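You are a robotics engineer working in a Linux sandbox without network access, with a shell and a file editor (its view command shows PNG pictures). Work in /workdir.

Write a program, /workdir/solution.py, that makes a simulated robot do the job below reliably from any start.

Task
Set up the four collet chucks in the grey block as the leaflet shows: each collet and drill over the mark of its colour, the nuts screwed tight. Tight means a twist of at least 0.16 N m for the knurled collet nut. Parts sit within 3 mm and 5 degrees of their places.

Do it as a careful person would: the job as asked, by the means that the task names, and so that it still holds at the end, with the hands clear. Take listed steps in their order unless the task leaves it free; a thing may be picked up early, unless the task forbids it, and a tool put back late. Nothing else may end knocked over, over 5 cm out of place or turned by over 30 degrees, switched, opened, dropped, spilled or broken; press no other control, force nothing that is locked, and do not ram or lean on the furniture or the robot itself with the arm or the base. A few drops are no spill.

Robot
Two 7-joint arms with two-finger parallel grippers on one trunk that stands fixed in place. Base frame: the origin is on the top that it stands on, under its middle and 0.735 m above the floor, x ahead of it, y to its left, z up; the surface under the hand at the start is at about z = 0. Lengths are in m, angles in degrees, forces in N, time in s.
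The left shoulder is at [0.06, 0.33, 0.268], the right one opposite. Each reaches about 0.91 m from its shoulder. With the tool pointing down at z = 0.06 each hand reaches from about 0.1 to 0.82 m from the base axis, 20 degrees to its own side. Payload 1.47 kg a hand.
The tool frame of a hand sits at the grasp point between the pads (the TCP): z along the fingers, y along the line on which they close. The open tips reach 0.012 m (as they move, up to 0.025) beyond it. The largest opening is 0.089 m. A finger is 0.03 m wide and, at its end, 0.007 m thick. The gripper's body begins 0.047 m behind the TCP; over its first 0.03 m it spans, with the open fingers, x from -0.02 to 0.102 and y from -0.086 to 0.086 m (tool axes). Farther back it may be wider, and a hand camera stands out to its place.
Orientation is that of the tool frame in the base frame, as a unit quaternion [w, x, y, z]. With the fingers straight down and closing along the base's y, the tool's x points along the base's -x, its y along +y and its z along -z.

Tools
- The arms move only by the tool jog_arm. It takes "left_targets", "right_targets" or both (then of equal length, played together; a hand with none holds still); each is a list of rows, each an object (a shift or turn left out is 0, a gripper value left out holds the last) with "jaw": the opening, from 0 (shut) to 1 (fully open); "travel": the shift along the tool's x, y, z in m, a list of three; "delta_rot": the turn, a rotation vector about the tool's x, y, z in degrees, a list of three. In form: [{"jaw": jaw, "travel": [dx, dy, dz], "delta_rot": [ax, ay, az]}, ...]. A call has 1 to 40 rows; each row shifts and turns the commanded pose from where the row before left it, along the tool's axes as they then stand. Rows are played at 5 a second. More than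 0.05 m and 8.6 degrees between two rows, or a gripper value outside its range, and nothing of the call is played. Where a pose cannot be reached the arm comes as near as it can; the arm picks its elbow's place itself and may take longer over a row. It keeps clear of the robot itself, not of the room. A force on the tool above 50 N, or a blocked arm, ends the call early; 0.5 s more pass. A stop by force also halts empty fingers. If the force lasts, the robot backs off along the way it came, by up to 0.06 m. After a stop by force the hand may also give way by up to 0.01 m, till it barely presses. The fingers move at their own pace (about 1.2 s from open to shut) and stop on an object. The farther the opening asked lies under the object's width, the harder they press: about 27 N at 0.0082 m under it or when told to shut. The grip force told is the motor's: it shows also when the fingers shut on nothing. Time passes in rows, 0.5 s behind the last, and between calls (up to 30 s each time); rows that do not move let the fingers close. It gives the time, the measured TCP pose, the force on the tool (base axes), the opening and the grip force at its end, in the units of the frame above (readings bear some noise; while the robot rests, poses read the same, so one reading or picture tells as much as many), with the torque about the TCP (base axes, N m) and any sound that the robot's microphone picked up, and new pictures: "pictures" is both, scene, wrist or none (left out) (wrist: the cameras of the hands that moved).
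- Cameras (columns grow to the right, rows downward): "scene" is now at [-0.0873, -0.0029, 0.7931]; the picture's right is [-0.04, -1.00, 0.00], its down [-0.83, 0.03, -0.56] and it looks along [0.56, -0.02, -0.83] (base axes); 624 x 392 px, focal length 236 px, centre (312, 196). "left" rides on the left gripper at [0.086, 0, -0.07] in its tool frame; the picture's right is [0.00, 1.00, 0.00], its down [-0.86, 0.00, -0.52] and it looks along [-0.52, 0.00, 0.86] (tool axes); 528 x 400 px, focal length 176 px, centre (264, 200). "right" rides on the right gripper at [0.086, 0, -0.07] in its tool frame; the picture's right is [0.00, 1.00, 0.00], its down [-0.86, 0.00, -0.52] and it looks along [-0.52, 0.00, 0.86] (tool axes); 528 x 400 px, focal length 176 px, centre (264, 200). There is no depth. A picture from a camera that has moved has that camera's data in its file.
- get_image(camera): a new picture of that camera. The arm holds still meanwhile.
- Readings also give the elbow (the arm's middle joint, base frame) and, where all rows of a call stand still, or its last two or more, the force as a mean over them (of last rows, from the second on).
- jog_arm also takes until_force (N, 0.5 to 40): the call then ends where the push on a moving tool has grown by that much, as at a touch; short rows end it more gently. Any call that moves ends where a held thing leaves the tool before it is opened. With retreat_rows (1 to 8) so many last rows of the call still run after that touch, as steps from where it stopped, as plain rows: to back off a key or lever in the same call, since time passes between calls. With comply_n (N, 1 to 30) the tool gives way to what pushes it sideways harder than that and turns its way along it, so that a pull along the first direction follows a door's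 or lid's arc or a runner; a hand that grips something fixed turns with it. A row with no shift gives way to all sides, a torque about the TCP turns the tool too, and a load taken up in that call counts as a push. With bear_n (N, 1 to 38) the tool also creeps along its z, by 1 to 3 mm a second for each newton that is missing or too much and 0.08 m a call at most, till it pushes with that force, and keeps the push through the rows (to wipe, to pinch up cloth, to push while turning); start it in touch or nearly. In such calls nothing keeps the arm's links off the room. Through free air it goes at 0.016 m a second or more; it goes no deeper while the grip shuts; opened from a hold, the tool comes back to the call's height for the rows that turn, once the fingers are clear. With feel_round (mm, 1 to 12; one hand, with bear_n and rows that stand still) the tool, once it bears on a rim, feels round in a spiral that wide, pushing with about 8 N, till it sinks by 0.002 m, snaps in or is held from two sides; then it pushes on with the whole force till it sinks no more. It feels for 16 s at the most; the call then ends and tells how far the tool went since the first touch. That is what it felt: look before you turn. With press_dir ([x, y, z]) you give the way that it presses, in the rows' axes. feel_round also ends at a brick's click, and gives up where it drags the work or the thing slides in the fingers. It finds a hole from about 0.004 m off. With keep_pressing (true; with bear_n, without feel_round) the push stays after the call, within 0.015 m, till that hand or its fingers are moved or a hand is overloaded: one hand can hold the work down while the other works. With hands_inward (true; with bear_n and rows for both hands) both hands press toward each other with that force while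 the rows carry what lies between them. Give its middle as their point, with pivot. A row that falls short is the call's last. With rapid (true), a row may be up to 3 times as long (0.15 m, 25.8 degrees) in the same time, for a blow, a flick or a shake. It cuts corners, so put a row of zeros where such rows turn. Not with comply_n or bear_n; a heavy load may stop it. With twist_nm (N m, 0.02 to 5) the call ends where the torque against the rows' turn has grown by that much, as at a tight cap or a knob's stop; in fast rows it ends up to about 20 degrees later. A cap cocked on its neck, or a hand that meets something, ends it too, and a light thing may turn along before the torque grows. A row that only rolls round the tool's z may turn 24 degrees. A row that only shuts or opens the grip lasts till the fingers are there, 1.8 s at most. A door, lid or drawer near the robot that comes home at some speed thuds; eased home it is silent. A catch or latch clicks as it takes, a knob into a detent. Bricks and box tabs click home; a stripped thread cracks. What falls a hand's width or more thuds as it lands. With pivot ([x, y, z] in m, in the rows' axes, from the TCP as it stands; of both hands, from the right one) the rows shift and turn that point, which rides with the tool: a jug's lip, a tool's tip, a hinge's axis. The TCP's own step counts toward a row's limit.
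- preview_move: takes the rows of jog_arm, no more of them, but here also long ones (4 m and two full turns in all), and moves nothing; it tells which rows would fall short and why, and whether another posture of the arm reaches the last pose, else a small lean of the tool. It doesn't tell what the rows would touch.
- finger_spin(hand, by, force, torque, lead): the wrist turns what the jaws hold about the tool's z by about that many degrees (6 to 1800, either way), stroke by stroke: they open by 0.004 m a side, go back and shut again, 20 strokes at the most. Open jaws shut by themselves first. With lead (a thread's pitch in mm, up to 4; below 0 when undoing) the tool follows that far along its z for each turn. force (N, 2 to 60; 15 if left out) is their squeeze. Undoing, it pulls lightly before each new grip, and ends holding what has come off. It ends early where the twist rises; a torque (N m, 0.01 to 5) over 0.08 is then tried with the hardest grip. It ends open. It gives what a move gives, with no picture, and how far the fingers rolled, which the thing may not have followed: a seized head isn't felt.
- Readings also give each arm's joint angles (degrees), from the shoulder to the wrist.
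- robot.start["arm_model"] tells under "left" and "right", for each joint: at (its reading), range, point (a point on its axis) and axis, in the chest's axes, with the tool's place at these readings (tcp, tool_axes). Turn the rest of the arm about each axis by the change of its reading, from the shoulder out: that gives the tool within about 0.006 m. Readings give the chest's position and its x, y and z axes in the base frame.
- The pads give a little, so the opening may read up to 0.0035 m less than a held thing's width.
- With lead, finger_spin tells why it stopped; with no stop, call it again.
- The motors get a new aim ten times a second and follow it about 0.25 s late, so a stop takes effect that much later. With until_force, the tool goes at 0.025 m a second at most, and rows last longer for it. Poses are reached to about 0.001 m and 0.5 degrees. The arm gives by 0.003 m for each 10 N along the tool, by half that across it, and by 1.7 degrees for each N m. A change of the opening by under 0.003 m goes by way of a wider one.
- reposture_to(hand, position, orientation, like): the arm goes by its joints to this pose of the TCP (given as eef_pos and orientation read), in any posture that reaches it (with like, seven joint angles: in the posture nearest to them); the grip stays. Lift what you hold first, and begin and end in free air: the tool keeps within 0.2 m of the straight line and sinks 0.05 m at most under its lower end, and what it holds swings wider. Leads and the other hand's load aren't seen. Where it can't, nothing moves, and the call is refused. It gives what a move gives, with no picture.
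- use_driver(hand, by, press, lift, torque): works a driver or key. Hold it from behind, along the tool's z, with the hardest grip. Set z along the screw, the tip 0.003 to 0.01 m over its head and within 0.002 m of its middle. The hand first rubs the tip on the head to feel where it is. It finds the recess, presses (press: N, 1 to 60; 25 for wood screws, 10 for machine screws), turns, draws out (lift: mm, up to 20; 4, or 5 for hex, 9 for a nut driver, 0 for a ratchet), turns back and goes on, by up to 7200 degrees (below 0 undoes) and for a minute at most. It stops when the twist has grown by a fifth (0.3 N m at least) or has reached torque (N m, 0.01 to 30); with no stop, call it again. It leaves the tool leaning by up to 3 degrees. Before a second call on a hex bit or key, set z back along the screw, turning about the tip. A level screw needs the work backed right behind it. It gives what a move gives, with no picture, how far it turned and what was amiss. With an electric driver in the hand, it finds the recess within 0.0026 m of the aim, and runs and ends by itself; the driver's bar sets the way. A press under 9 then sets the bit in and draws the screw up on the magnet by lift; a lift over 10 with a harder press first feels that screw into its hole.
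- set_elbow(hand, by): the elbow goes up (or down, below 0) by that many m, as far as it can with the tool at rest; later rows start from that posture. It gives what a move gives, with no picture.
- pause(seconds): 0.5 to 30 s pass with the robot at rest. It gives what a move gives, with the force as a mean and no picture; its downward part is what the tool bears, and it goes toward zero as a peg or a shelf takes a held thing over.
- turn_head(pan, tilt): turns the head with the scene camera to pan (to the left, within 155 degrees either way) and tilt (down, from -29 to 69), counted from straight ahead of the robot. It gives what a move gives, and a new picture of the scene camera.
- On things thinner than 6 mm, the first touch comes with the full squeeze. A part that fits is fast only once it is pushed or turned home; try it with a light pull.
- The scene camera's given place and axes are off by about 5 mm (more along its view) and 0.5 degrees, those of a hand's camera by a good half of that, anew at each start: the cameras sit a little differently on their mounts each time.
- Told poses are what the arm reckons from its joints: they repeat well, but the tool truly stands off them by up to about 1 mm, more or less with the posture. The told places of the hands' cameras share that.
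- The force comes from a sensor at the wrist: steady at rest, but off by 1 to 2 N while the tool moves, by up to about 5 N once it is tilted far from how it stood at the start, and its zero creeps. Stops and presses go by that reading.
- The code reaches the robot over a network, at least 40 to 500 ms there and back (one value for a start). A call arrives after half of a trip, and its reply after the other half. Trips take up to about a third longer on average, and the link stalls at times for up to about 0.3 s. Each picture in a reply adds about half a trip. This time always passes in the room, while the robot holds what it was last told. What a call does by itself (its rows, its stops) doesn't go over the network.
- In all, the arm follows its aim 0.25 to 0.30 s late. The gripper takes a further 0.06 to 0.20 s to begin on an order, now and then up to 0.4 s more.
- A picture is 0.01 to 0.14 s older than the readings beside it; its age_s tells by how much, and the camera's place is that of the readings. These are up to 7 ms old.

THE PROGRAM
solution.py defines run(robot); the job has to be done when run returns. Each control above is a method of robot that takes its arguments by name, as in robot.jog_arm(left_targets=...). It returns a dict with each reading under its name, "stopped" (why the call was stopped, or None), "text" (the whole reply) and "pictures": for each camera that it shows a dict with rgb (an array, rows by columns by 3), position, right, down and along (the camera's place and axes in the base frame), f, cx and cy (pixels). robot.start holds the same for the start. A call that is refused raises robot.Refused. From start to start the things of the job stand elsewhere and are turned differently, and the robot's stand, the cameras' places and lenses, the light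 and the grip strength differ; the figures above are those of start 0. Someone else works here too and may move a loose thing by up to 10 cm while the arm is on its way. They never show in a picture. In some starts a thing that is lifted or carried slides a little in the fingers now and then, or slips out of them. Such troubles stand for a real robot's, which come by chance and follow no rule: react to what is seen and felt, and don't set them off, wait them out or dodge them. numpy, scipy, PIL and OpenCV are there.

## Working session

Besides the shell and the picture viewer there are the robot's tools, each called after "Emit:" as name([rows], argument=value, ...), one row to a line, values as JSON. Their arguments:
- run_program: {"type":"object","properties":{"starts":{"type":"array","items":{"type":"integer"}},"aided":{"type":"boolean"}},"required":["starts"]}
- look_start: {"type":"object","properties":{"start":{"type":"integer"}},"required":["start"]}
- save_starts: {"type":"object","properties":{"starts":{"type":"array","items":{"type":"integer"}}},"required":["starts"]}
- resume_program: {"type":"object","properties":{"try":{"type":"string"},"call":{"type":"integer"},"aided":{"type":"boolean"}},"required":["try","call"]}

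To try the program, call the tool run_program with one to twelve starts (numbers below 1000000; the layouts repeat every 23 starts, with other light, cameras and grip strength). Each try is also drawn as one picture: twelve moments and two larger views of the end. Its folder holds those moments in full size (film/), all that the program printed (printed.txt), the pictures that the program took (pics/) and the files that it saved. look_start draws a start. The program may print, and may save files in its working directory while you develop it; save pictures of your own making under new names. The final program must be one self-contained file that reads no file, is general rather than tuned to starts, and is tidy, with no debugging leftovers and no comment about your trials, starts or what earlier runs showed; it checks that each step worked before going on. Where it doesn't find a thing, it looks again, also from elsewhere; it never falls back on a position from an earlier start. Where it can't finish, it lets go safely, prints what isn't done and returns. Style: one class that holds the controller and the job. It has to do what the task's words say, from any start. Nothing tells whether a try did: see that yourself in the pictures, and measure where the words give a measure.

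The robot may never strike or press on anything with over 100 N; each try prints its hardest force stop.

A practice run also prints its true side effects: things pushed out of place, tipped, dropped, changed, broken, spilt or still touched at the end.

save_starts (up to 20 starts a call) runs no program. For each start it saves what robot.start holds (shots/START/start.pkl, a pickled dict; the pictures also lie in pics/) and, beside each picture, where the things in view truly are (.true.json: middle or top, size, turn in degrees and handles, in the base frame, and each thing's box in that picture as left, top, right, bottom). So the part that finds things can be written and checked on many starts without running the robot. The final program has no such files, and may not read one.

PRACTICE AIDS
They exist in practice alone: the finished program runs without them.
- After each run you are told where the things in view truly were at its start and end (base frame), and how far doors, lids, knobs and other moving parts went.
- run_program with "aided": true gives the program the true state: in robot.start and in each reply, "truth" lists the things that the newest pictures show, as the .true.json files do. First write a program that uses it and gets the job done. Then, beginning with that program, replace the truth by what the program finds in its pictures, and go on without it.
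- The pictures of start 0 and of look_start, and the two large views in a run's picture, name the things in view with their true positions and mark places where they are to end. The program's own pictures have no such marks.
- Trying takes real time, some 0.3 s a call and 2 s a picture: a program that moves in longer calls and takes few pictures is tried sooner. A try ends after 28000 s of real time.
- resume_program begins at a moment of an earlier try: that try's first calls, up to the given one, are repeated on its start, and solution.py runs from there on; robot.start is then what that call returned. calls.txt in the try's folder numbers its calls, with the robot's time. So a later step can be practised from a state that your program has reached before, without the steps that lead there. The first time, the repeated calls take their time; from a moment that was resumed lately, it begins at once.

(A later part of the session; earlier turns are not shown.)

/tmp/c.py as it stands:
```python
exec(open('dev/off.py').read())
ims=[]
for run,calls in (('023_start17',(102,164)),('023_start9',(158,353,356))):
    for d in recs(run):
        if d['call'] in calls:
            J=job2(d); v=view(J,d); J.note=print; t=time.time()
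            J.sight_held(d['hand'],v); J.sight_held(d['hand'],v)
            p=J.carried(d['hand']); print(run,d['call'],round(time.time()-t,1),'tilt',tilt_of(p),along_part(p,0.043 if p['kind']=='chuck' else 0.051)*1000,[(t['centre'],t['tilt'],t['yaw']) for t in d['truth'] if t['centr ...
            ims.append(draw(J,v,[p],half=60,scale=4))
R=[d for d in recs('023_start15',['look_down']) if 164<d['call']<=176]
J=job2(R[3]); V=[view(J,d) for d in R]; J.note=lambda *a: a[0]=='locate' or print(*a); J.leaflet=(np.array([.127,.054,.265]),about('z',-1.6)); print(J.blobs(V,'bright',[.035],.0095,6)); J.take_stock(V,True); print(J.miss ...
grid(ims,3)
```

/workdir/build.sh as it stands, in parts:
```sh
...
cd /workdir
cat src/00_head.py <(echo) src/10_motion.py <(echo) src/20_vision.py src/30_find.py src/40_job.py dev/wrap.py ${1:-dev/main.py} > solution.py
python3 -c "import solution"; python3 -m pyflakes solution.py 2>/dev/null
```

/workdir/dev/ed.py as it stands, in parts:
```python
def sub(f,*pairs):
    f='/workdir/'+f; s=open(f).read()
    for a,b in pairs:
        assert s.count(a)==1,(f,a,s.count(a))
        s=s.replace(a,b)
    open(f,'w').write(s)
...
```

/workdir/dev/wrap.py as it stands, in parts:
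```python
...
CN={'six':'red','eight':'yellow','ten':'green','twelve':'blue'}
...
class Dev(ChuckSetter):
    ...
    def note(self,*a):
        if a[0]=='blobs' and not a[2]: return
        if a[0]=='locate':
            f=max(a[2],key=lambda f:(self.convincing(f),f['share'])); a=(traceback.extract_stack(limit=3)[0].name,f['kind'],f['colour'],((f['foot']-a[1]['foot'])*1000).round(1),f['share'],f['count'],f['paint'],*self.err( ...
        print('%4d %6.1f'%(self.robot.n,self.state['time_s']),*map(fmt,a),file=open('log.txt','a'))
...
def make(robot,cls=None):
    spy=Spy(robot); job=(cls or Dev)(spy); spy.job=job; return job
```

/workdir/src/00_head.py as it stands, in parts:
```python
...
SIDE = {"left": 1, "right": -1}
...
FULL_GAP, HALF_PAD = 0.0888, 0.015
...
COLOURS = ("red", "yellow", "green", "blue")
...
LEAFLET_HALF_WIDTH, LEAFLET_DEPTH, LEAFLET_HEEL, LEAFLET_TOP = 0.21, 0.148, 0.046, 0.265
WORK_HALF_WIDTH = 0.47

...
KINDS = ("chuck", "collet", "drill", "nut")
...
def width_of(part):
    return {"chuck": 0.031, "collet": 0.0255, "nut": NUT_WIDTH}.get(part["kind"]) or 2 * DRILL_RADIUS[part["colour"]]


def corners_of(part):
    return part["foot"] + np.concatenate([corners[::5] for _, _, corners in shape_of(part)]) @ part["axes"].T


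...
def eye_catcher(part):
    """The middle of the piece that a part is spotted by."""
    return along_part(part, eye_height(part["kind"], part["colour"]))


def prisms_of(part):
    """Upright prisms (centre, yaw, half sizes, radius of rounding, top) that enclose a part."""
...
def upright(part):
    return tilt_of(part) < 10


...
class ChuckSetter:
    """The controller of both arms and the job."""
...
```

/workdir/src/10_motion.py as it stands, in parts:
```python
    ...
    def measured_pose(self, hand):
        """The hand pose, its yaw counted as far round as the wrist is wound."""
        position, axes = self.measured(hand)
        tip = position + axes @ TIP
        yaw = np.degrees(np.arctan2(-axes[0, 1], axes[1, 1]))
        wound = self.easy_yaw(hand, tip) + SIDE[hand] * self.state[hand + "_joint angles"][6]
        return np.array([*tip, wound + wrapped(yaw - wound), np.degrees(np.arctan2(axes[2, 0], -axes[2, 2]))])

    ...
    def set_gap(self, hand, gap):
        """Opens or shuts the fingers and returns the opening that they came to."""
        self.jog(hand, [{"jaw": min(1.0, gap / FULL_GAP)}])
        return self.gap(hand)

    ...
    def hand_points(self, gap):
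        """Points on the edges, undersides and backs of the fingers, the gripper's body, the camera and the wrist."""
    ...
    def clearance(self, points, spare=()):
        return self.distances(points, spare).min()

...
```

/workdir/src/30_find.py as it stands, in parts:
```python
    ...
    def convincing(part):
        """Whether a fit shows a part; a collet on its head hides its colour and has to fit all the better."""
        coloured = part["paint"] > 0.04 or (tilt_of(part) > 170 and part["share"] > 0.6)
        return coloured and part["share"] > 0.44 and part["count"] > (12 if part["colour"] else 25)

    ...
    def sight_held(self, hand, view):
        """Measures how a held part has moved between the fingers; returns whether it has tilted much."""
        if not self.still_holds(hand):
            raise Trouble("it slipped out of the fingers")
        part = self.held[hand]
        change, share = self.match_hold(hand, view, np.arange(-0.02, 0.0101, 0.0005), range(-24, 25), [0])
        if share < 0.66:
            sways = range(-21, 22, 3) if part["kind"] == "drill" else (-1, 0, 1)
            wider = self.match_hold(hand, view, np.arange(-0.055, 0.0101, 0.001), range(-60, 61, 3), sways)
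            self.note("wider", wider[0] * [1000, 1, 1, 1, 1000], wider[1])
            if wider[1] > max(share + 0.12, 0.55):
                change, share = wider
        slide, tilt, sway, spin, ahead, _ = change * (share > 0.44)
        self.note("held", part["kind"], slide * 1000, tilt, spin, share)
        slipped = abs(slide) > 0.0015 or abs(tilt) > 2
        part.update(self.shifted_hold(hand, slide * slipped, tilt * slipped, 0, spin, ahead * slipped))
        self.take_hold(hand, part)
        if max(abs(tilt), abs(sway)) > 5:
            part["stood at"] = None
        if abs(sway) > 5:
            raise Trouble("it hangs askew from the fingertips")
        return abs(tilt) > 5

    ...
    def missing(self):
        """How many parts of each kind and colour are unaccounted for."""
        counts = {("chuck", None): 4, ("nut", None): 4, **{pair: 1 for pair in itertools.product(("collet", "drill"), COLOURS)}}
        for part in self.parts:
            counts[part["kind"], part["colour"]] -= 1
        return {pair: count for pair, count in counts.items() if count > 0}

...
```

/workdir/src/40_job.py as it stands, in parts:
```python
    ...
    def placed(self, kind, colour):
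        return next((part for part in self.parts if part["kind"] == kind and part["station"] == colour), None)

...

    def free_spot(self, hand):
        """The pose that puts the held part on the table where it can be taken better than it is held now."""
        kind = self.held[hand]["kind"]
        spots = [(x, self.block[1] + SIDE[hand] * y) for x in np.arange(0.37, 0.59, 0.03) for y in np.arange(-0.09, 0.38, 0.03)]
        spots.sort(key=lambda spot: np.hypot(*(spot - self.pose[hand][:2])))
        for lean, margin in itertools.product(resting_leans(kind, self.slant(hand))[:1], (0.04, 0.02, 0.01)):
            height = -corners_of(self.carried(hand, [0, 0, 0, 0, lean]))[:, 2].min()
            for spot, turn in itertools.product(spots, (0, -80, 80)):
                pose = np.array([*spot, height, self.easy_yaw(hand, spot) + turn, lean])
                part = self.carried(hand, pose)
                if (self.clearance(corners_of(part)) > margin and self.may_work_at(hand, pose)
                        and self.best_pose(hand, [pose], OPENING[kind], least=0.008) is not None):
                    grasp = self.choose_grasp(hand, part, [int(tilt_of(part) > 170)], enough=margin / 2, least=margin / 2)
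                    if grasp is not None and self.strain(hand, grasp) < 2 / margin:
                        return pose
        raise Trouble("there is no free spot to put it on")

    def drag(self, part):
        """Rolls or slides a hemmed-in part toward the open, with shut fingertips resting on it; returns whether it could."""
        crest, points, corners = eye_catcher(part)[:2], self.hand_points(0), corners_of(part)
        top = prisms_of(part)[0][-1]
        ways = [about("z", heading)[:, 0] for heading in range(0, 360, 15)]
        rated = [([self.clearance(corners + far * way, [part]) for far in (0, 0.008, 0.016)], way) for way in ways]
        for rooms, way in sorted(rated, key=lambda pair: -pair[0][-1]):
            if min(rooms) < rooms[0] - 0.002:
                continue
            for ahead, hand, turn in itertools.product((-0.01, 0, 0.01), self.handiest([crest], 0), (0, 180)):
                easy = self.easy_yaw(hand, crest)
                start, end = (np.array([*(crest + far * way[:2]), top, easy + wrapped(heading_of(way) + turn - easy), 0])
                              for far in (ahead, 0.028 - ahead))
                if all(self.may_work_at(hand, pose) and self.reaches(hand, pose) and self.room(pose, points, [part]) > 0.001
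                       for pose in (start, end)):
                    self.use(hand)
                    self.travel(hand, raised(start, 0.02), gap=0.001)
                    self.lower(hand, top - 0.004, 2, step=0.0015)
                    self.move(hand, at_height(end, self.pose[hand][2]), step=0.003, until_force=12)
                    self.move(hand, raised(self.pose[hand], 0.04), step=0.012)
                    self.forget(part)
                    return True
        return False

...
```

```bash
cd /workdir && sed -i 's/wider\[0\] \* \[1000, 1, 1, 1, 1000\]/wider[0] * [1000, 1, 1, 1, 1000, 1000]/' src/30_find.py; python3 /tmp/c.py
```

```text
wider [ -1.52 -38.88  -0.8    0.83   2.48  -0.09] 0.7102272727272727
held chuck -1.516135454031291 -38.88238966326362 0.8308133058943824 0.7102272727272727
held chuck 0.01082169497981243 0.19852114257990067 0.9592188201299631 0.7222222222222222
023_start17 102 0.7 tilt 38.72589798300838 [390.33 160.61 118.32] [([0.391, 0.16, 0.119], 39, 106.0)]
wider [ -0.83 -33.31  -0.83   2.41   3.72   0.3 ] 0.8066298342541437
held chuck -0.8290467500753785 -33.311341060807344 2.4071586437379047 0.8066298342541437
held chuck 0.028009982305919473 -0.06993014038866979 0.706083444999245 0.8121546961325967
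023_start17 164 0.7 tilt 33.1010389626619 [397.49 164.64 115.09] [([0.398, 0.164, 0.116], 34, -91.0)]
held chuck -1.1962788812737652 -24.23534015087097 1.0691161271234586 0.7243243243243244
held chuck 0.007594456348545939 -0.08271717363580665 0.6226860247995204 0.7135135135135136
023_start9 158 0.3 tilt 24.194038629605714 [402.83  66.46 114.77] [([0.403, 0.065, 0.116], 26, 98.0)]
wider [ -0.33 -32.58   0.22   0.82   3.86  -0.  ] 0.7840909090909091
held chuck -0.33012125014406435 -32.579171353959566 0.8183132206382313 0.7840909090909091
held chuck -0.01612335384895067 0.009713104608469341 0.9522061479330077 0.7727272727272727
023_start9 353 0.7 tilt 32.317578621298075 [405.35  67.75 115.09] [([0.406, 0.067, 0.116], 33, -92.0)]
wider [ -0.43 -37.4   -0.82   3.45   3.85  -0.2 ] 0.79375
held chuck -0.4250676745073652 -37.402338707951365 3.4522233111041625 0.79375
held chuck -0.0011820198013639616 -0.08324421325845266 -0.7978981170158765 0.8125
023_start9 356 0.9 tilt 37.699598762653075 [405.68  69.33  83.83] [([0.406, 0.069, 0.085], 38, -93.0)]
blobs bright [0.31, 0.24, 0.15, 0.14, 0.09, 0.08]
[array([ 0.54, -0.04,  0.04]), array([0.44, 0.14, 0.04]), array([0.15, 0.33, 0.04]), array([0.6 , 0.4 , 0.04]), array([0.6 , 0.15, 0.04]), array([ 0.52, -0.09,  0.04])]
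blobs yellow []
spot collet yellow []
blobs band of red [0.18]
spot drill red [(0.61, 31)]
blobs band of green [0.29]
spot drill green [(0.62, 39)]
blobs yellow []
blobs bright [0.32, 0.24, 0.15]
spot collet yellow [(0.59, 49), (0.58, 55), (0.53, 51), (0.29, 14), (0.28, 13)]
{('collet', 'yellow'): 1} []
```

```bash
cd /workdir && cat > /tmp/e.py <<'E'
exec(open('dev/ed.py').read())
sub('src/30_find.py',('part["share"] > 0.6)','part["share"] > 0.5)'))
sub('src/00_head.py',('WORK_HALF_WIDTH = 0.47','WORK_HALF_WIDTH, WORK_DEPTH = 0.47, 0.185'))
sub('src/40_job.py',('''    def free_spot(self, hand):''','''    def open_space(self, part, shift=0.0):
        """How far a part, if shifted, is from other things; near the table's far edge there is counted to be none."""
        corners = corners_of(part) + shift
        return self.clearance(corners, [part]) if corners[:, 0].max() < self.block[0] + WORK_DEPTH else -1.0

    def free_spot(self, hand):'''),
('self.clearance(corners_of(part)) > margin','self.open_space(part) > margin'),
('''        spots = [(x, self.block[1] + SIDE[hand] * y) for x in np.arange(0.37, 0.59, 0.03) for y in np.arange(-0.09, 0.38, 0.03)]
''','''        spots = [self.block[:2] + [x, SIDE[hand] * y] for x in np.arange(-0.04, 0.17, 0.025) for y in np.arange(-0.09, 0.38, 0.03)]
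'''),
('''        crest, points, corners = eye_catcher(part)[:2], self.hand_points(0), corners_of(part)
        top = prisms_of(part)[0][-1]
''','''        crest, top, points = eye_catcher(part)[:2], prisms_of(part)[0][-1], self.hand_points(0)
'''),
('self.clearance(corners + far * way, [part])','self.open_space(part, far * way)'))
E
python3 /tmp/e.py; cat > dev/m_drop.py <<'E'
import io,contextlib
class Drop(Dev):
    fuse=None
    def pick(self,hand,part):
        if not hasattr(self,'rng'): self.rng=np.random.default_rng(SEED+int(abs(sum(self.robot.start['left_joint angles'])*100+self.robot.start['pictures']['left']['f']*1000))); self.done=set()
        self.fuse=None
        if upright(part) and part['kind']==self.task[0] and self.task not in self.done:
            self.done.add(self.task)
            if self.rng.random()<CHANCE[part['kind']] and sum(self.missing().values())+sum(not upright(p) for p in self.parts)<2: self.fuse=int(self.rng.integers(5,20))
        super().pick(hand,part)
    def bring(self,kind,colour):
        self.task=(kind,colour); super().bring(kind,colour)
    def jog(self,hand,rows,**o):
        if self.fuse and self.held[hand] and not o and 'travel' in rows[0]:
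            if self.fuse<=len(rows):
                k=self.fuse; self.fuse=None; p=self.held[hand]
                rows=[dict(r) for r in rows[:k+1]]; rows[max(k-2,0)]['jaw']=(width_of(p)+0.003)/FULL_GAP
                super().jog(hand,rows); self.set_gap(hand,0)
                self.robot.pause(seconds=1.5); self.robot.get_image(camera='scene')
                T=[t for t in self.robot.truth if t['name'].split()[-1]==p['kind'] and CN.get(t['name'].split()[0])==p['colour']]
                self.note('DROP',p['kind'],p['colour'],self.measured_pose(hand)[:3]*1000,[(t['centre'],t['tilt']) for t in T if p['colour'] or t['tilt']>3])
                return 'stopped: the held thing left the tool; the commanded pose is now the measured one'
            self.fuse-=len(rows)
        return super().jog(hand,rows,**o)
    def tighten_all(self): pass
def run(robot):
    j=make(robot,Drop)
    with contextlib.redirect_stdout(io.StringIO()) as o: j.run()
    print([l for l in o.getvalue().split('\n') if l.startswith('Stopped')],[(k,c) for k in KINDS for c in COLOURS if not j.placed(k,c)])
SEED=1; CHANCE=dict(chuck=.4,collet=.5,drill=.5,nut=1)
E
cat >> dev/wrap.py <<'E'
def _drag(self,part):
    r=ChuckSetter.drag(self,part); self.note('dragged',r,part['kind'],(eye_catcher(part)*1000).round(),[(self.pose[h]*[1000,1000,1000,1,1]).round().tolist() for h in SIDE]); return r
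Dev.drag=_drag
E
./build.sh dev/m_drop.py
```

```text
(no output)
```

Emit:
run_program(starts=[1,2,3,5,7,10,11,14], aided=true)

```text
start 1: the program ran to its end; ended at 12751 s after 6239 calls; force stops 0; side effects: knurled nut on the floor; picture: runs/024_start1/film.png
truly, at the start (base frame, m): collet chuck middle [0.493, -0.28, 0.048], turned 127.0 degrees; six millimetre collet middle [0.56, 0.243, 0.018], turned 80.0 degrees; six millimetre drill middle [0.341, 0.365, 0.05], turned 106.0 degrees; collet chuck middle [0.539, -0.21, 0.048], turned 77.0 degrees; eight millimetre collet middle [0.469, 0.41, 0.018], turned 91.0 degrees; eight millimetre drill middle [0.32, 0.438, 0.053], turned 106.0 degrees; collet chuck middle [0.426, -0.236, 0.048], turned 157.0 degrees; ten millimetre collet middle [0.546, 0.303, 0.018], turned 107.0 degrees; ten millimetre drill middle [0.351, 0.329, 0.056], turned 106.0 degrees; collet chuck middle [0.472, -0.166, 0.048], turned 22.0 degrees; twelve millimetre collet middle [0.37, 0.207, 0.018], turned 71.0 degrees; twelve millimetre drill middle [0.33, 0.402, 0.059], turned 106.0 degrees; knurled collet nut middle [0.484, -0.076, 0.012], turned 13.0 degrees; knurled collet nut middle [0.467, 0.012, 0.012], turned 23.0 degrees; knurled collet nut middle [0.549, 0.048, 0.012], turned -16.0 degrees; knurled collet nut middle [0.532, 0.121, 0.012], turned 34.0 degrees
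truly, at the end (base frame, m): collet chuck middle [0.41, 0.002, 0.049], turned 90.0 degrees; six millimetre collet middle [0.41, -0.073, 0.088], turned 30.0 degrees; six millimetre drill middle [0.41, -0.073, 0.115], turned 150.0 degrees; collet chuck middle [0.41, 0.078, 0.049], turned 90.0 degrees; eight millimetre collet middle [0.41, 0.003, 0.088], turned 35.0 degrees; eight millimetre drill middle [0.41, 0.003, 0.118], turned 125.0 degrees; collet chuck middle [0.41, -0.073, 0.049], turned 90.0 degrees; ten millimetre drill middle [0.41, 0.078, 0.121], turned 70.0 degrees; collet chuck middle [0.41, 0.153, 0.049], turned 91.0 degrees; twelve millimetre drill middle [0.411, 0.153, 0.124], turned 109.0 degrees; knurled collet nut middle [0.519, 0.009, 0.012], turned -65.0 degrees; knurled collet nut middle [0.41, 0.078, 0.098], turned 23.0 degrees; knurled collet nut middle [0.41, 0.153, 0.098], turned 49.0 degrees; chuck board middle [0.482, -0.223, 0.017], turned 57.0 degrees; drill block middle [0.335, 0.383, 0.016], turned 106.0 degrees; leaflet middle [0.226, -0.052, 0.133], turned 89.0 degrees
[] [('nut', 'red'), ('nut', 'yellow')]

start 2: the program ran to its end; ended at 2179 s after 1090 calls; force stops 0; side effects: knurled nut on the floor; knurled nut was dropped, not set down; knurled nut was dropped, not set down; drill was dropped, not set down; picture: runs/024_start2/film.png
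truly, at the start (base frame, m): collet chuck middle [0.448, -0.313, 0.048], turned 155.0 degrees; six millimetre collet middle [0.461, 0.225, 0.018], turned 120.0 degrees; six millimetre drill middle [0.299, 0.341, 0.05], turned 101.0 degrees; collet chuck middle [0.455, -0.229, 0.048], turned 105.0 degrees; eight millimetre collet middle [0.489, 0.34, 0.018], turned 74.0 degrees; eight millimetre drill middle [0.284, 0.415, 0.053], turned 101.0 degrees; collet chuck middle [0.368, -0.306, 0.048], turned -175.0 degrees; ten millimetre collet middle [0.554, 0.374, 0.018], turned 71.0 degrees; ten millimetre drill middle [0.306, 0.304, 0.056], turned 101.0 degrees; collet chuck middle [0.375, -0.223, 0.048], turned 50.0 degrees; twelve millimetre collet middle [0.526, 0.29, 0.018], turned 81.0 degrees; twelve millimetre drill middle [0.291, 0.378, 0.059], turned 101.0 degrees; knurled collet nut middle [0.518, -0.071, 0.012], turned 6.0 degrees; knurled collet nut middle [0.527, -0.007, 0.012], turned 10.0 degrees; knurled collet nut middle [0.488, 0.082, 0.012], turned 3.0 degrees; knurled collet nut middle [0.537, 0.184, 0.012], turned -28.0 degrees
truly, at the end (base frame, m): 
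[] [('collet', 'yellow'), ('drill', 'yellow'), ('nut', 'yellow')]

start 3: the program ran to its end; ended at 1607 s after 885 calls; force stops 0; side effects: none; picture: runs/024_start3/film.png
truly, at the start (base frame, m): collet chuck middle [0.507, -0.275, 0.048], turned 150.0 degrees; six millimetre collet middle [0.563, 0.285, 0.018], turned 82.0 degrees; six millimetre drill middle [0.373, 0.365, 0.05], turned 97.0 degrees; collet chuck middle [0.522, -0.192, 0.048], turned 100.0 degrees; eight millimetre collet middle [0.51, 0.325, 0.018], turned 86.0 degrees; eight millimetre drill middle [0.364, 0.44, 0.053], turned 97.0 degrees; collet chuck middle [0.428, -0.26, 0.048], turned 180.0 degrees; ten millimetre collet middle [0.468, 0.342, 0.018], turned 92.0 degrees; ten millimetre drill middle [0.378, 0.327, 0.056], turned 97.0 degrees; collet chuck middle [0.443, -0.178, 0.048], turned 45.0 degrees; twelve millimetre collet middle [0.44, 0.27, 0.018], turned 63.0 degrees; twelve millimetre drill middle [0.368, 0.403, 0.059], turned 97.0 degrees; knurled collet nut middle [0.549, -0.096, 0.012], turned -32.0 degrees; knurled collet nut middle [0.541, -0.005, 0.012], turned 8.0 degrees; knurled collet nut middle [0.471, 0.158, 0.012], turned 5.0 degrees; knurled collet nut middle [0.555, 0.106, 0.012], turned -39.0 degrees
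truly, at the end (base frame, m): collet chuck middle [0.41, -0.072, 0.049], turned 89.0 degrees; six millimetre collet middle [0.41, -0.073, 0.088], turned 91.0 degrees; six millimetre drill middle [0.41, -0.073, 0.115], turned 138.0 degrees; collet chuck middle [0.41, 0.078, 0.049], turned 90.0 degrees; eight millimetre collet middle [0.449, 0.25, 0.018], turned -58.0 degrees; eight millimetre drill middle [0.363, 0.44, 0.053], turned 97.0 degrees; collet chuck middle [0.41, 0.003, 0.049], turned -90.0 degrees; ten millimetre collet middle [0.41, 0.078, 0.088], turned 93.0 degrees; ten millimetre drill middle [0.353, 0.138, 0.005], turned -5.0 degrees; collet chuck middle [0.41, 0.153, 0.049], turned 91.0 degrees; twelve millimetre collet middle [0.411, 0.152, 0.088], turned 124.0 degrees; twelve millimetre drill middle [0.411, 0.152, 0.124], turned 137.0 degrees; knurled collet nut middle [0.549, -0.096, 0.012], turned -32.0 degrees; knurled collet nut middle [0.541, -0.005, 0.012], turned 8.0 degrees; knurled collet nut middle [0.41, 0.153, 0.098], turned 5.0 degrees; knurled collet nut middle [0.41, -0.072, 0.098], turned -9.0 degrees
[] [('collet', 'yellow'), ('drill', 'yellow'), ('drill', 'green'), ('nut', 'yellow'), ('nut', 'green')]

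start 5: the program ran to its end; ended at 2689 s after 1438 calls; force stops 0; side effects: knurled nut on the floor; picture: runs/024_start5/film.png
truly, at the start (base frame, m): collet chuck middle [0.5, -0.249, 0.048], turned -177.0 degrees; six millimetre collet middle [0.557, 0.207, 0.018], turned 110.0 degrees; six millimetre drill middle [0.345, 0.374, 0.05], turned 61.0 degrees; collet chuck middle [0.468, -0.172, 0.048], turned 133.0 degrees; eight millimetre collet middle [0.472, 0.377, 0.018], turned 70.0 degrees; eight millimetre drill middle [0.382, 0.441, 0.053], turned 61.0 degrees; collet chuck middle [0.427, -0.28, 0.048], turned -147.0 degrees; ten millimetre collet middle [0.522, 0.383, 0.018], turned 89.0 degrees; ten millimetre drill middle [0.327, 0.341, 0.056], turned 61.0 degrees; collet chuck middle [0.394, -0.203, 0.048], turned 78.0 degrees; twelve millimetre collet middle [0.381, 0.218, 0.018], turned 76.0 degrees; twelve millimetre drill middle [0.363, 0.407, 0.059], turned 61.0 degrees; knurled collet nut middle [0.553, -0.093, 0.012], turned -4.0 degrees; knurled collet nut middle [0.487, -0.057, 0.012], turned 9.0 degrees; knurled collet nut middle [0.546, 0.008, 0.012], turned 13.0 degrees; knurled collet nut middle [0.478, 0.207, 0.012], turned -12.0 degrees
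truly, at the end (base frame, m): collet chuck middle [0.41, 0.078, 0.049], turned -90.0 degrees; six millimetre collet middle [0.41, -0.072, 0.088], turned -60.0 degrees; six millimetre drill middle [0.41, -0.072, 0.115], turned 36.0 degrees; collet chuck middle [0.41, -0.072, 0.049], turned -91.0 degrees; eight millimetre collet middle [0.41, 0.003, 0.088], turned 70.0 degrees; eight millimetre drill middle [0.411, 0.003, 0.118], turned 78.0 degrees; collet chuck middle [0.41, 0.003, 0.049], turned -90.0 degrees; ten millimetre drill middle [0.409, 0.078, 0.121], turned 71.0 degrees; collet chuck middle [0.41, 0.153, 0.049], turned 89.0 degrees; twelve millimetre drill middle [0.411, 0.153, 0.124], turned -45.0 degrees; knurled collet nut middle [0.41, -0.072, 0.098], turned 74.0 degrees; knurled collet nut middle [0.41, 0.078, 0.098], turned -107.0 degrees; knurled collet nut middle [0.41, 0.153, 0.098], turned 15.0 degrees; chuck board middle [0.447, -0.226, 0.017], turned 112.0 degrees; drill block middle [0.353, 0.391, 0.016], turned 61.0 degrees; leaflet middle [0.216, -0.052, 0.133], turned 94.0 degrees
[] [('nut', 'yellow')]

start 7: the program ran to its end; ended at 2027 s after 1090 calls; force stops 0; side effects: knurled nut on the floor; picture: runs/024_start7/film.png
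truly, at the start (base frame, m): collet chuck middle [0.433, -0.406, 0.048], turned -166.0 degrees; six millimetre collet middle [0.541, 0.094, 0.018], turned 95.0 degrees; six millimetre drill middle [0.371, 0.187, 0.05], turned 89.0 degrees; collet chuck middle [0.386, -0.337, 0.048], turned 144.0 degrees; eight millimetre collet middle [0.499, 0.149, 0.018], turned 101.0 degrees; eight millimetre drill middle [0.373, 0.263, 0.053], turned 89.0 degrees; collet chuck middle [0.366, -0.451, 0.048], turned -136.0 degrees; ten millimetre collet middle [0.507, 0.221, 0.018], turned 66.0 degrees; ten millimetre drill middle [0.37, 0.149, 0.056], turned 89.0 degrees; collet chuck middle [0.319, -0.381, 0.048], turned 89.0 degrees; twelve millimetre collet middle [0.434, 0.232, 0.018], turned 77.0 degrees; twelve millimetre drill middle [0.372, 0.225, 0.059], turned 89.0 degrees; knurled collet nut middle [0.531, -0.201, 0.012], turned 28.0 degrees; knurled collet nut middle [0.467, -0.085, 0.012], turned 22.0 degrees; knurled collet nut middle [0.552, -0.108, 0.012], turned 19.0 degrees; knurled collet nut middle [0.502, 0.002, 0.012], turned 28.0 degrees
truly, at the end (base frame, m): collet chuck middle [0.41, -0.097, 0.049], turned -90.0 degrees; six millimetre collet middle [0.41, -0.172, 0.088], turned 105.0 degrees; six millimetre drill middle [0.41, -0.172, 0.115], turned 138.0 degrees; collet chuck middle [0.41, 0.052, 0.049], turned 91.0 degrees; eight millimetre collet middle [0.41, -0.097, 0.088], turned 170.0 degrees; eight millimetre drill middle [0.41, -0.097, 0.118], turned 138.0 degrees; collet chuck middle [0.41, -0.173, 0.049], turned 91.0 degrees; ten millimetre drill middle [0.409, -0.022, 0.121], turned 104.0 degrees; collet chuck middle [0.41, -0.022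, 0.049], turned 90.0 degrees; twelve millimetre collet middle [0.41, 0.053, 0.088], turned 86.0 degrees; twelve millimetre drill middle [0.337, 0.177, 0.006], turned -180.0 degrees; knurled collet nut middle [0.41, -0.173, 0.098], turned 16.0 degrees; knurled collet nut middle [0.41, -0.097, 0.098], turned 14.0 degrees; knurled collet nut middle [0.41, -0.022, 0.098], turned 54.0 degrees; chuck board middle [0.376, -0.394, 0.017], turned 124.0 degrees; drill block middle [0.371, 0.206, 0.016], turned 89.0 degrees
[] [('drill', 'blue'), ('nut', 'blue')]

start 10: the program ran to its end; ended at 1795 s after 985 calls; force stops 0; side effects: none; picture: runs/024_start10/film.png
truly, at the start (base frame, m): collet chuck middle [0.473, -0.323, 0.048], turned -175.0 degrees; six millimetre collet middle [0.523, 0.217, 0.018], turned 98.0 degrees; six millimetre drill middle [0.325, 0.3, 0.05], turned 86.0 degrees; collet chuck middle [0.437, -0.246, 0.048], turned 135.0 degrees; eight millimetre collet middle [0.49, 0.365, 0.018], turned 68.0 degrees; eight millimetre drill middle [0.331, 0.376, 0.053], turned 86.0 degrees; collet chuck middle [0.4, -0.356, 0.048], turned -145.0 degrees; ten millimetre collet middle [0.434, 0.411, 0.018], turned 83.0 degrees; ten millimetre drill middle [0.322, 0.262, 0.056], turned 86.0 degrees; collet chuck middle [0.365, -0.28, 0.048], turned 80.0 degrees; twelve millimetre collet middle [0.525, 0.264, 0.018], turned 113.0 degrees; twelve millimetre drill middle [0.328, 0.338, 0.059], turned 86.0 degrees; knurled collet nut middle [0.468, 0.032, 0.012], turned 9.0 degrees; knurled collet nut middle [0.547, 0.016, 0.012], turned 13.0 degrees; knurled collet nut middle [0.538, 0.083, 0.012], turned -23.0 degrees; knurled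 collet nut middle [0.483, 0.151, 0.012], turned 5.0 degrees
truly, at the end (base frame, m): collet chuck middle [0.41, 0.003, 0.049], turned -90.0 degrees; six millimetre collet middle [0.411, -0.072, 0.088], turned 162.0 degrees; six millimetre drill middle [0.41, -0.073, 0.115], turned 133.0 degrees; collet chuck middle [0.41, 0.152, 0.049], turned 90.0 degrees; eight millimetre collet middle [0.409, 0.003, 0.088], turned 45.0 degrees; eight millimetre drill middle [0.356, 0.155, 0.004], turned 178.0 degrees; collet chuck middle [0.41, -0.072, 0.049], turned -90.0 degrees; ten millimetre collet middle [0.41, 0.078, 0.088], turned 106.0 degrees; ten millimetre drill middle [0.41, 0.078, 0.121], turned 96.0 degrees; collet chuck middle [0.41, 0.078, 0.049], turned 90.0 degrees; twelve millimetre collet middle [0.411, 0.152, 0.088], turned 162.0 degrees; twelve millimetre drill middle [0.333, 0.105, 0.006], turned -156.0 degrees; knurled collet nut middle [0.467, 0.028, 0.012], turned 10.0 degrees; knurled collet nut middle [0.545, -0.052, 0.012], turned 45.0 degrees; knurled collet nut middle [0.41, -0.072, 0.098], turned 5.0 degrees; knurled collet nut middle [0.41, 0.078, 0.098], turned 16.0 degrees
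[] [('drill', 'yellow'), ('drill', 'blue'), ('nut', 'yellow'), ('nut', 'blue')]

start 11: the program ran to its end; ended at 2035 s after 1076 calls; force stops 0; side effects: collet on the floor; picture: runs/024_start11/film.png
truly, at the start (base frame, m): collet chuck middle [0.512, -0.258, 0.048], turned 172.0 degrees; six millimetre collet middle [0.529, 0.234, 0.018], turned 93.0 degrees; six millimetre drill middle [0.375, 0.298, 0.05], turned 97.0 degrees; collet chuck middle [0.495, -0.176, 0.048], turned 122.0 degrees; eight millimetre collet middle [0.443, 0.396, 0.018], turned 99.0 degrees; eight millimetre drill middle [0.366, 0.373, 0.053], turned 97.0 degrees; collet chuck middle [0.434, -0.274, 0.048], turned -158.0 degrees; ten millimetre collet middle [0.538, 0.314, 0.018], turned 54.0 degrees; ten millimetre drill middle [0.38, 0.26, 0.056], turned 97.0 degrees; collet chuck middle [0.417, -0.192, 0.048], turned 67.0 degrees; twelve millimetre collet middle [0.577, 0.165, 0.018], turned 82.0 degrees; twelve millimetre drill middle [0.371, 0.335, 0.059], turned 97.0 degrees; knurled collet nut middle [0.48, -0.09, 0.012], turned -16.0 degrees; knurled collet nut middle [0.487, -0.014, 0.012], turned -23.0 degrees; knurled collet nut middle [0.502, 0.078, 0.012], turned -4.0 degrees; knurled collet nut middle [0.511, 0.141, 0.012], turned -6.0 degrees
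truly, at the end (base frame, m): collet chuck middle [0.41, 0.002, 0.049], turned 90.0 degrees; six millimetre collet middle [0.475, 0.145, 0.012], turned 74.0 degrees; six millimetre drill middle [0.375, 0.298, 0.05], turned 97.0 degrees; collet chuck middle [0.41, 0.153, 0.049], turned 90.0 degrees; eight millimetre collet middle [0.409, 0.002, 0.088], turned 94.0 degrees; eight millimetre drill middle [0.409, 0.002, 0.118], turned 138.0 degrees; collet chuck middle [0.41, -0.072, 0.049], turned -89.0 degrees; ten millimetre drill middle [0.409, 0.077, 0.121], turned 136.0 degrees; collet chuck middle [0.41, 0.077, 0.049], turned 90.0 degrees; twelve millimetre drill middle [0.371, 0.335, 0.059], turned 97.0 degrees; knurled collet nut middle [0.48, -0.09, 0.012], turned -16.0 degrees; knurled collet nut middle [0.487, -0.014, 0.012], turned -23.0 degrees; knurled collet nut middle [0.41, 0.002, 0.098], turned 6.0 degrees; knurled collet nut middle [0.41, 0.077, 0.098], turned -42.0 degrees; chuck board middle [0.465, -0.225, 0.017], turned 102.0 degrees; drill block middle [0.373, 0.316, 0.016], turned 97.0 degrees
[] [('collet', 'red'), ('collet', 'blue'), ('drill', 'red'), ('drill', 'blue'), ('nut', 'red'), ('nut', 'blue')]

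start 14: the program ran to its end; ended at 10976 s after 5164 calls; force stops 0; side effects: knurled nut on the floor; picture: runs/024_start14/film.png
truly, at the start (base frame, m): collet chuck middle [0.551, -0.299, 0.048], turned 180.0 degrees; six millimetre collet middle [0.515, 0.213, 0.018], turned 126.0 degrees; six millimetre drill middle [0.352, 0.329, 0.05], turned 104.0 degrees; collet chuck middle [0.523, -0.22, 0.048], turned 130.0 degrees; eight millimetre collet middle [0.441, 0.392, 0.018], turned 89.0 degrees; eight millimetre drill middle [0.334, 0.402, 0.053], turned 104.0 degrees; collet chuck middle [0.476, -0.326, 0.048], turned -150.0 degrees; ten millimetre collet middle [0.554, 0.322, 0.018], turned 125.0 degrees; ten millimetre drill middle [0.362, 0.292, 0.056], turned 104.0 degrees; collet chuck middle [0.447, -0.247, 0.048], turned 75.0 degrees; twelve millimetre collet middle [0.452, 0.28, 0.018], turned 92.0 degrees; twelve millimetre drill middle [0.343, 0.365, 0.059], turned 104.0 degrees; knurled collet nut middle [0.531, -0.09, 0.012], turned 15.0 degrees; knurled collet nut middle [0.532, 0.004, 0.012], turned -19.0 degrees; knurled collet nut middle [0.51, 0.079, 0.012], turned 11.0 degrees; knurled collet nut middle [0.484, 0.151, 0.012], turned -2.0 degrees
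truly, at the end (base frame, m): collet chuck middle [0.41, 0.003, 0.049], turned 91.0 degrees; six millimetre collet middle [0.41, -0.072, 0.088], turned 133.0 degrees; six millimetre drill middle [0.41, -0.072, 0.115], turned 133.0 degrees; collet chuck middle [0.41, 0.152, 0.049], turned 90.0 degrees; eight millimetre collet middle [0.41, 0.003, 0.088], turned 102.0 degrees; eight millimetre drill middle [0.41, 0.003, 0.118], turned 142.0 degrees; collet chuck middle [0.41, -0.072, 0.049], turned -90.0 degrees; ten millimetre drill middle [0.41, 0.078, 0.121], turned 47.0 degrees; collet chuck middle [0.41, 0.078, 0.049], turned 90.0 degrees; twelve millimetre drill middle [0.411, 0.153, 0.124], turned 103.0 degrees; knurled collet nut middle [0.464, -0.087, 0.021], turned 70.0 degrees; knurled collet nut middle [0.41, 0.078, 0.098], turned -90.0 degrees; knurled collet nut middle [0.41, 0.152, 0.098], turned -44.0 degrees; chuck board middle [0.499, -0.273, 0.017], turned 110.0 degrees; drill block middle [0.347, 0.347, 0.016], turned 104.0 degrees; leaflet middle [0.263, -0.007, 0.133], turned 92.0 degrees
[] [('nut', 'red'), ('nut', 'yellow')]
```

```bash
cd /workdir && ls && wc -l src/*.py && cat build.sh && ls dev && ls runs | tail -15
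```

```text
build.sh
dev
lay.py
pics
runs
shots
solution.py
src
src_v1
src_v2
src_v3
src_v4
start0
  251 src/00_head.py
  262 src/10_motion.py
  241 src/20_vision.py
  360 src/30_find.py
  447 src/40_job.py
 1561 total
#!/bin/bash
cd /workdir
cat src/00_head.py <(echo) src/10_motion.py <(echo) src/20_vision.py src/30_find.py src/40_job.py dev/wrap.py ${1:-dev/main.py} > solution.py
python3 -c "import solution"; python3 -m pyflakes solution.py 2>/dev/null
aided_job.py
base.py
cal0.pkl
dims.py
ed.py
exp_drift.py
exp_ins.py
fk.py
leaf.py
m_drop.py
m_torque.py
main.py
mont.py
off.py
show.py
snap.py
sweep.py
tri.py
wrap.py
023_start16
023_start17
023_start18
023_start19
023_start20
023_start22
023_start9
024_start1
024_start10
024_start11
024_start14
024_start2
024_start3
024_start5
024_start7
```

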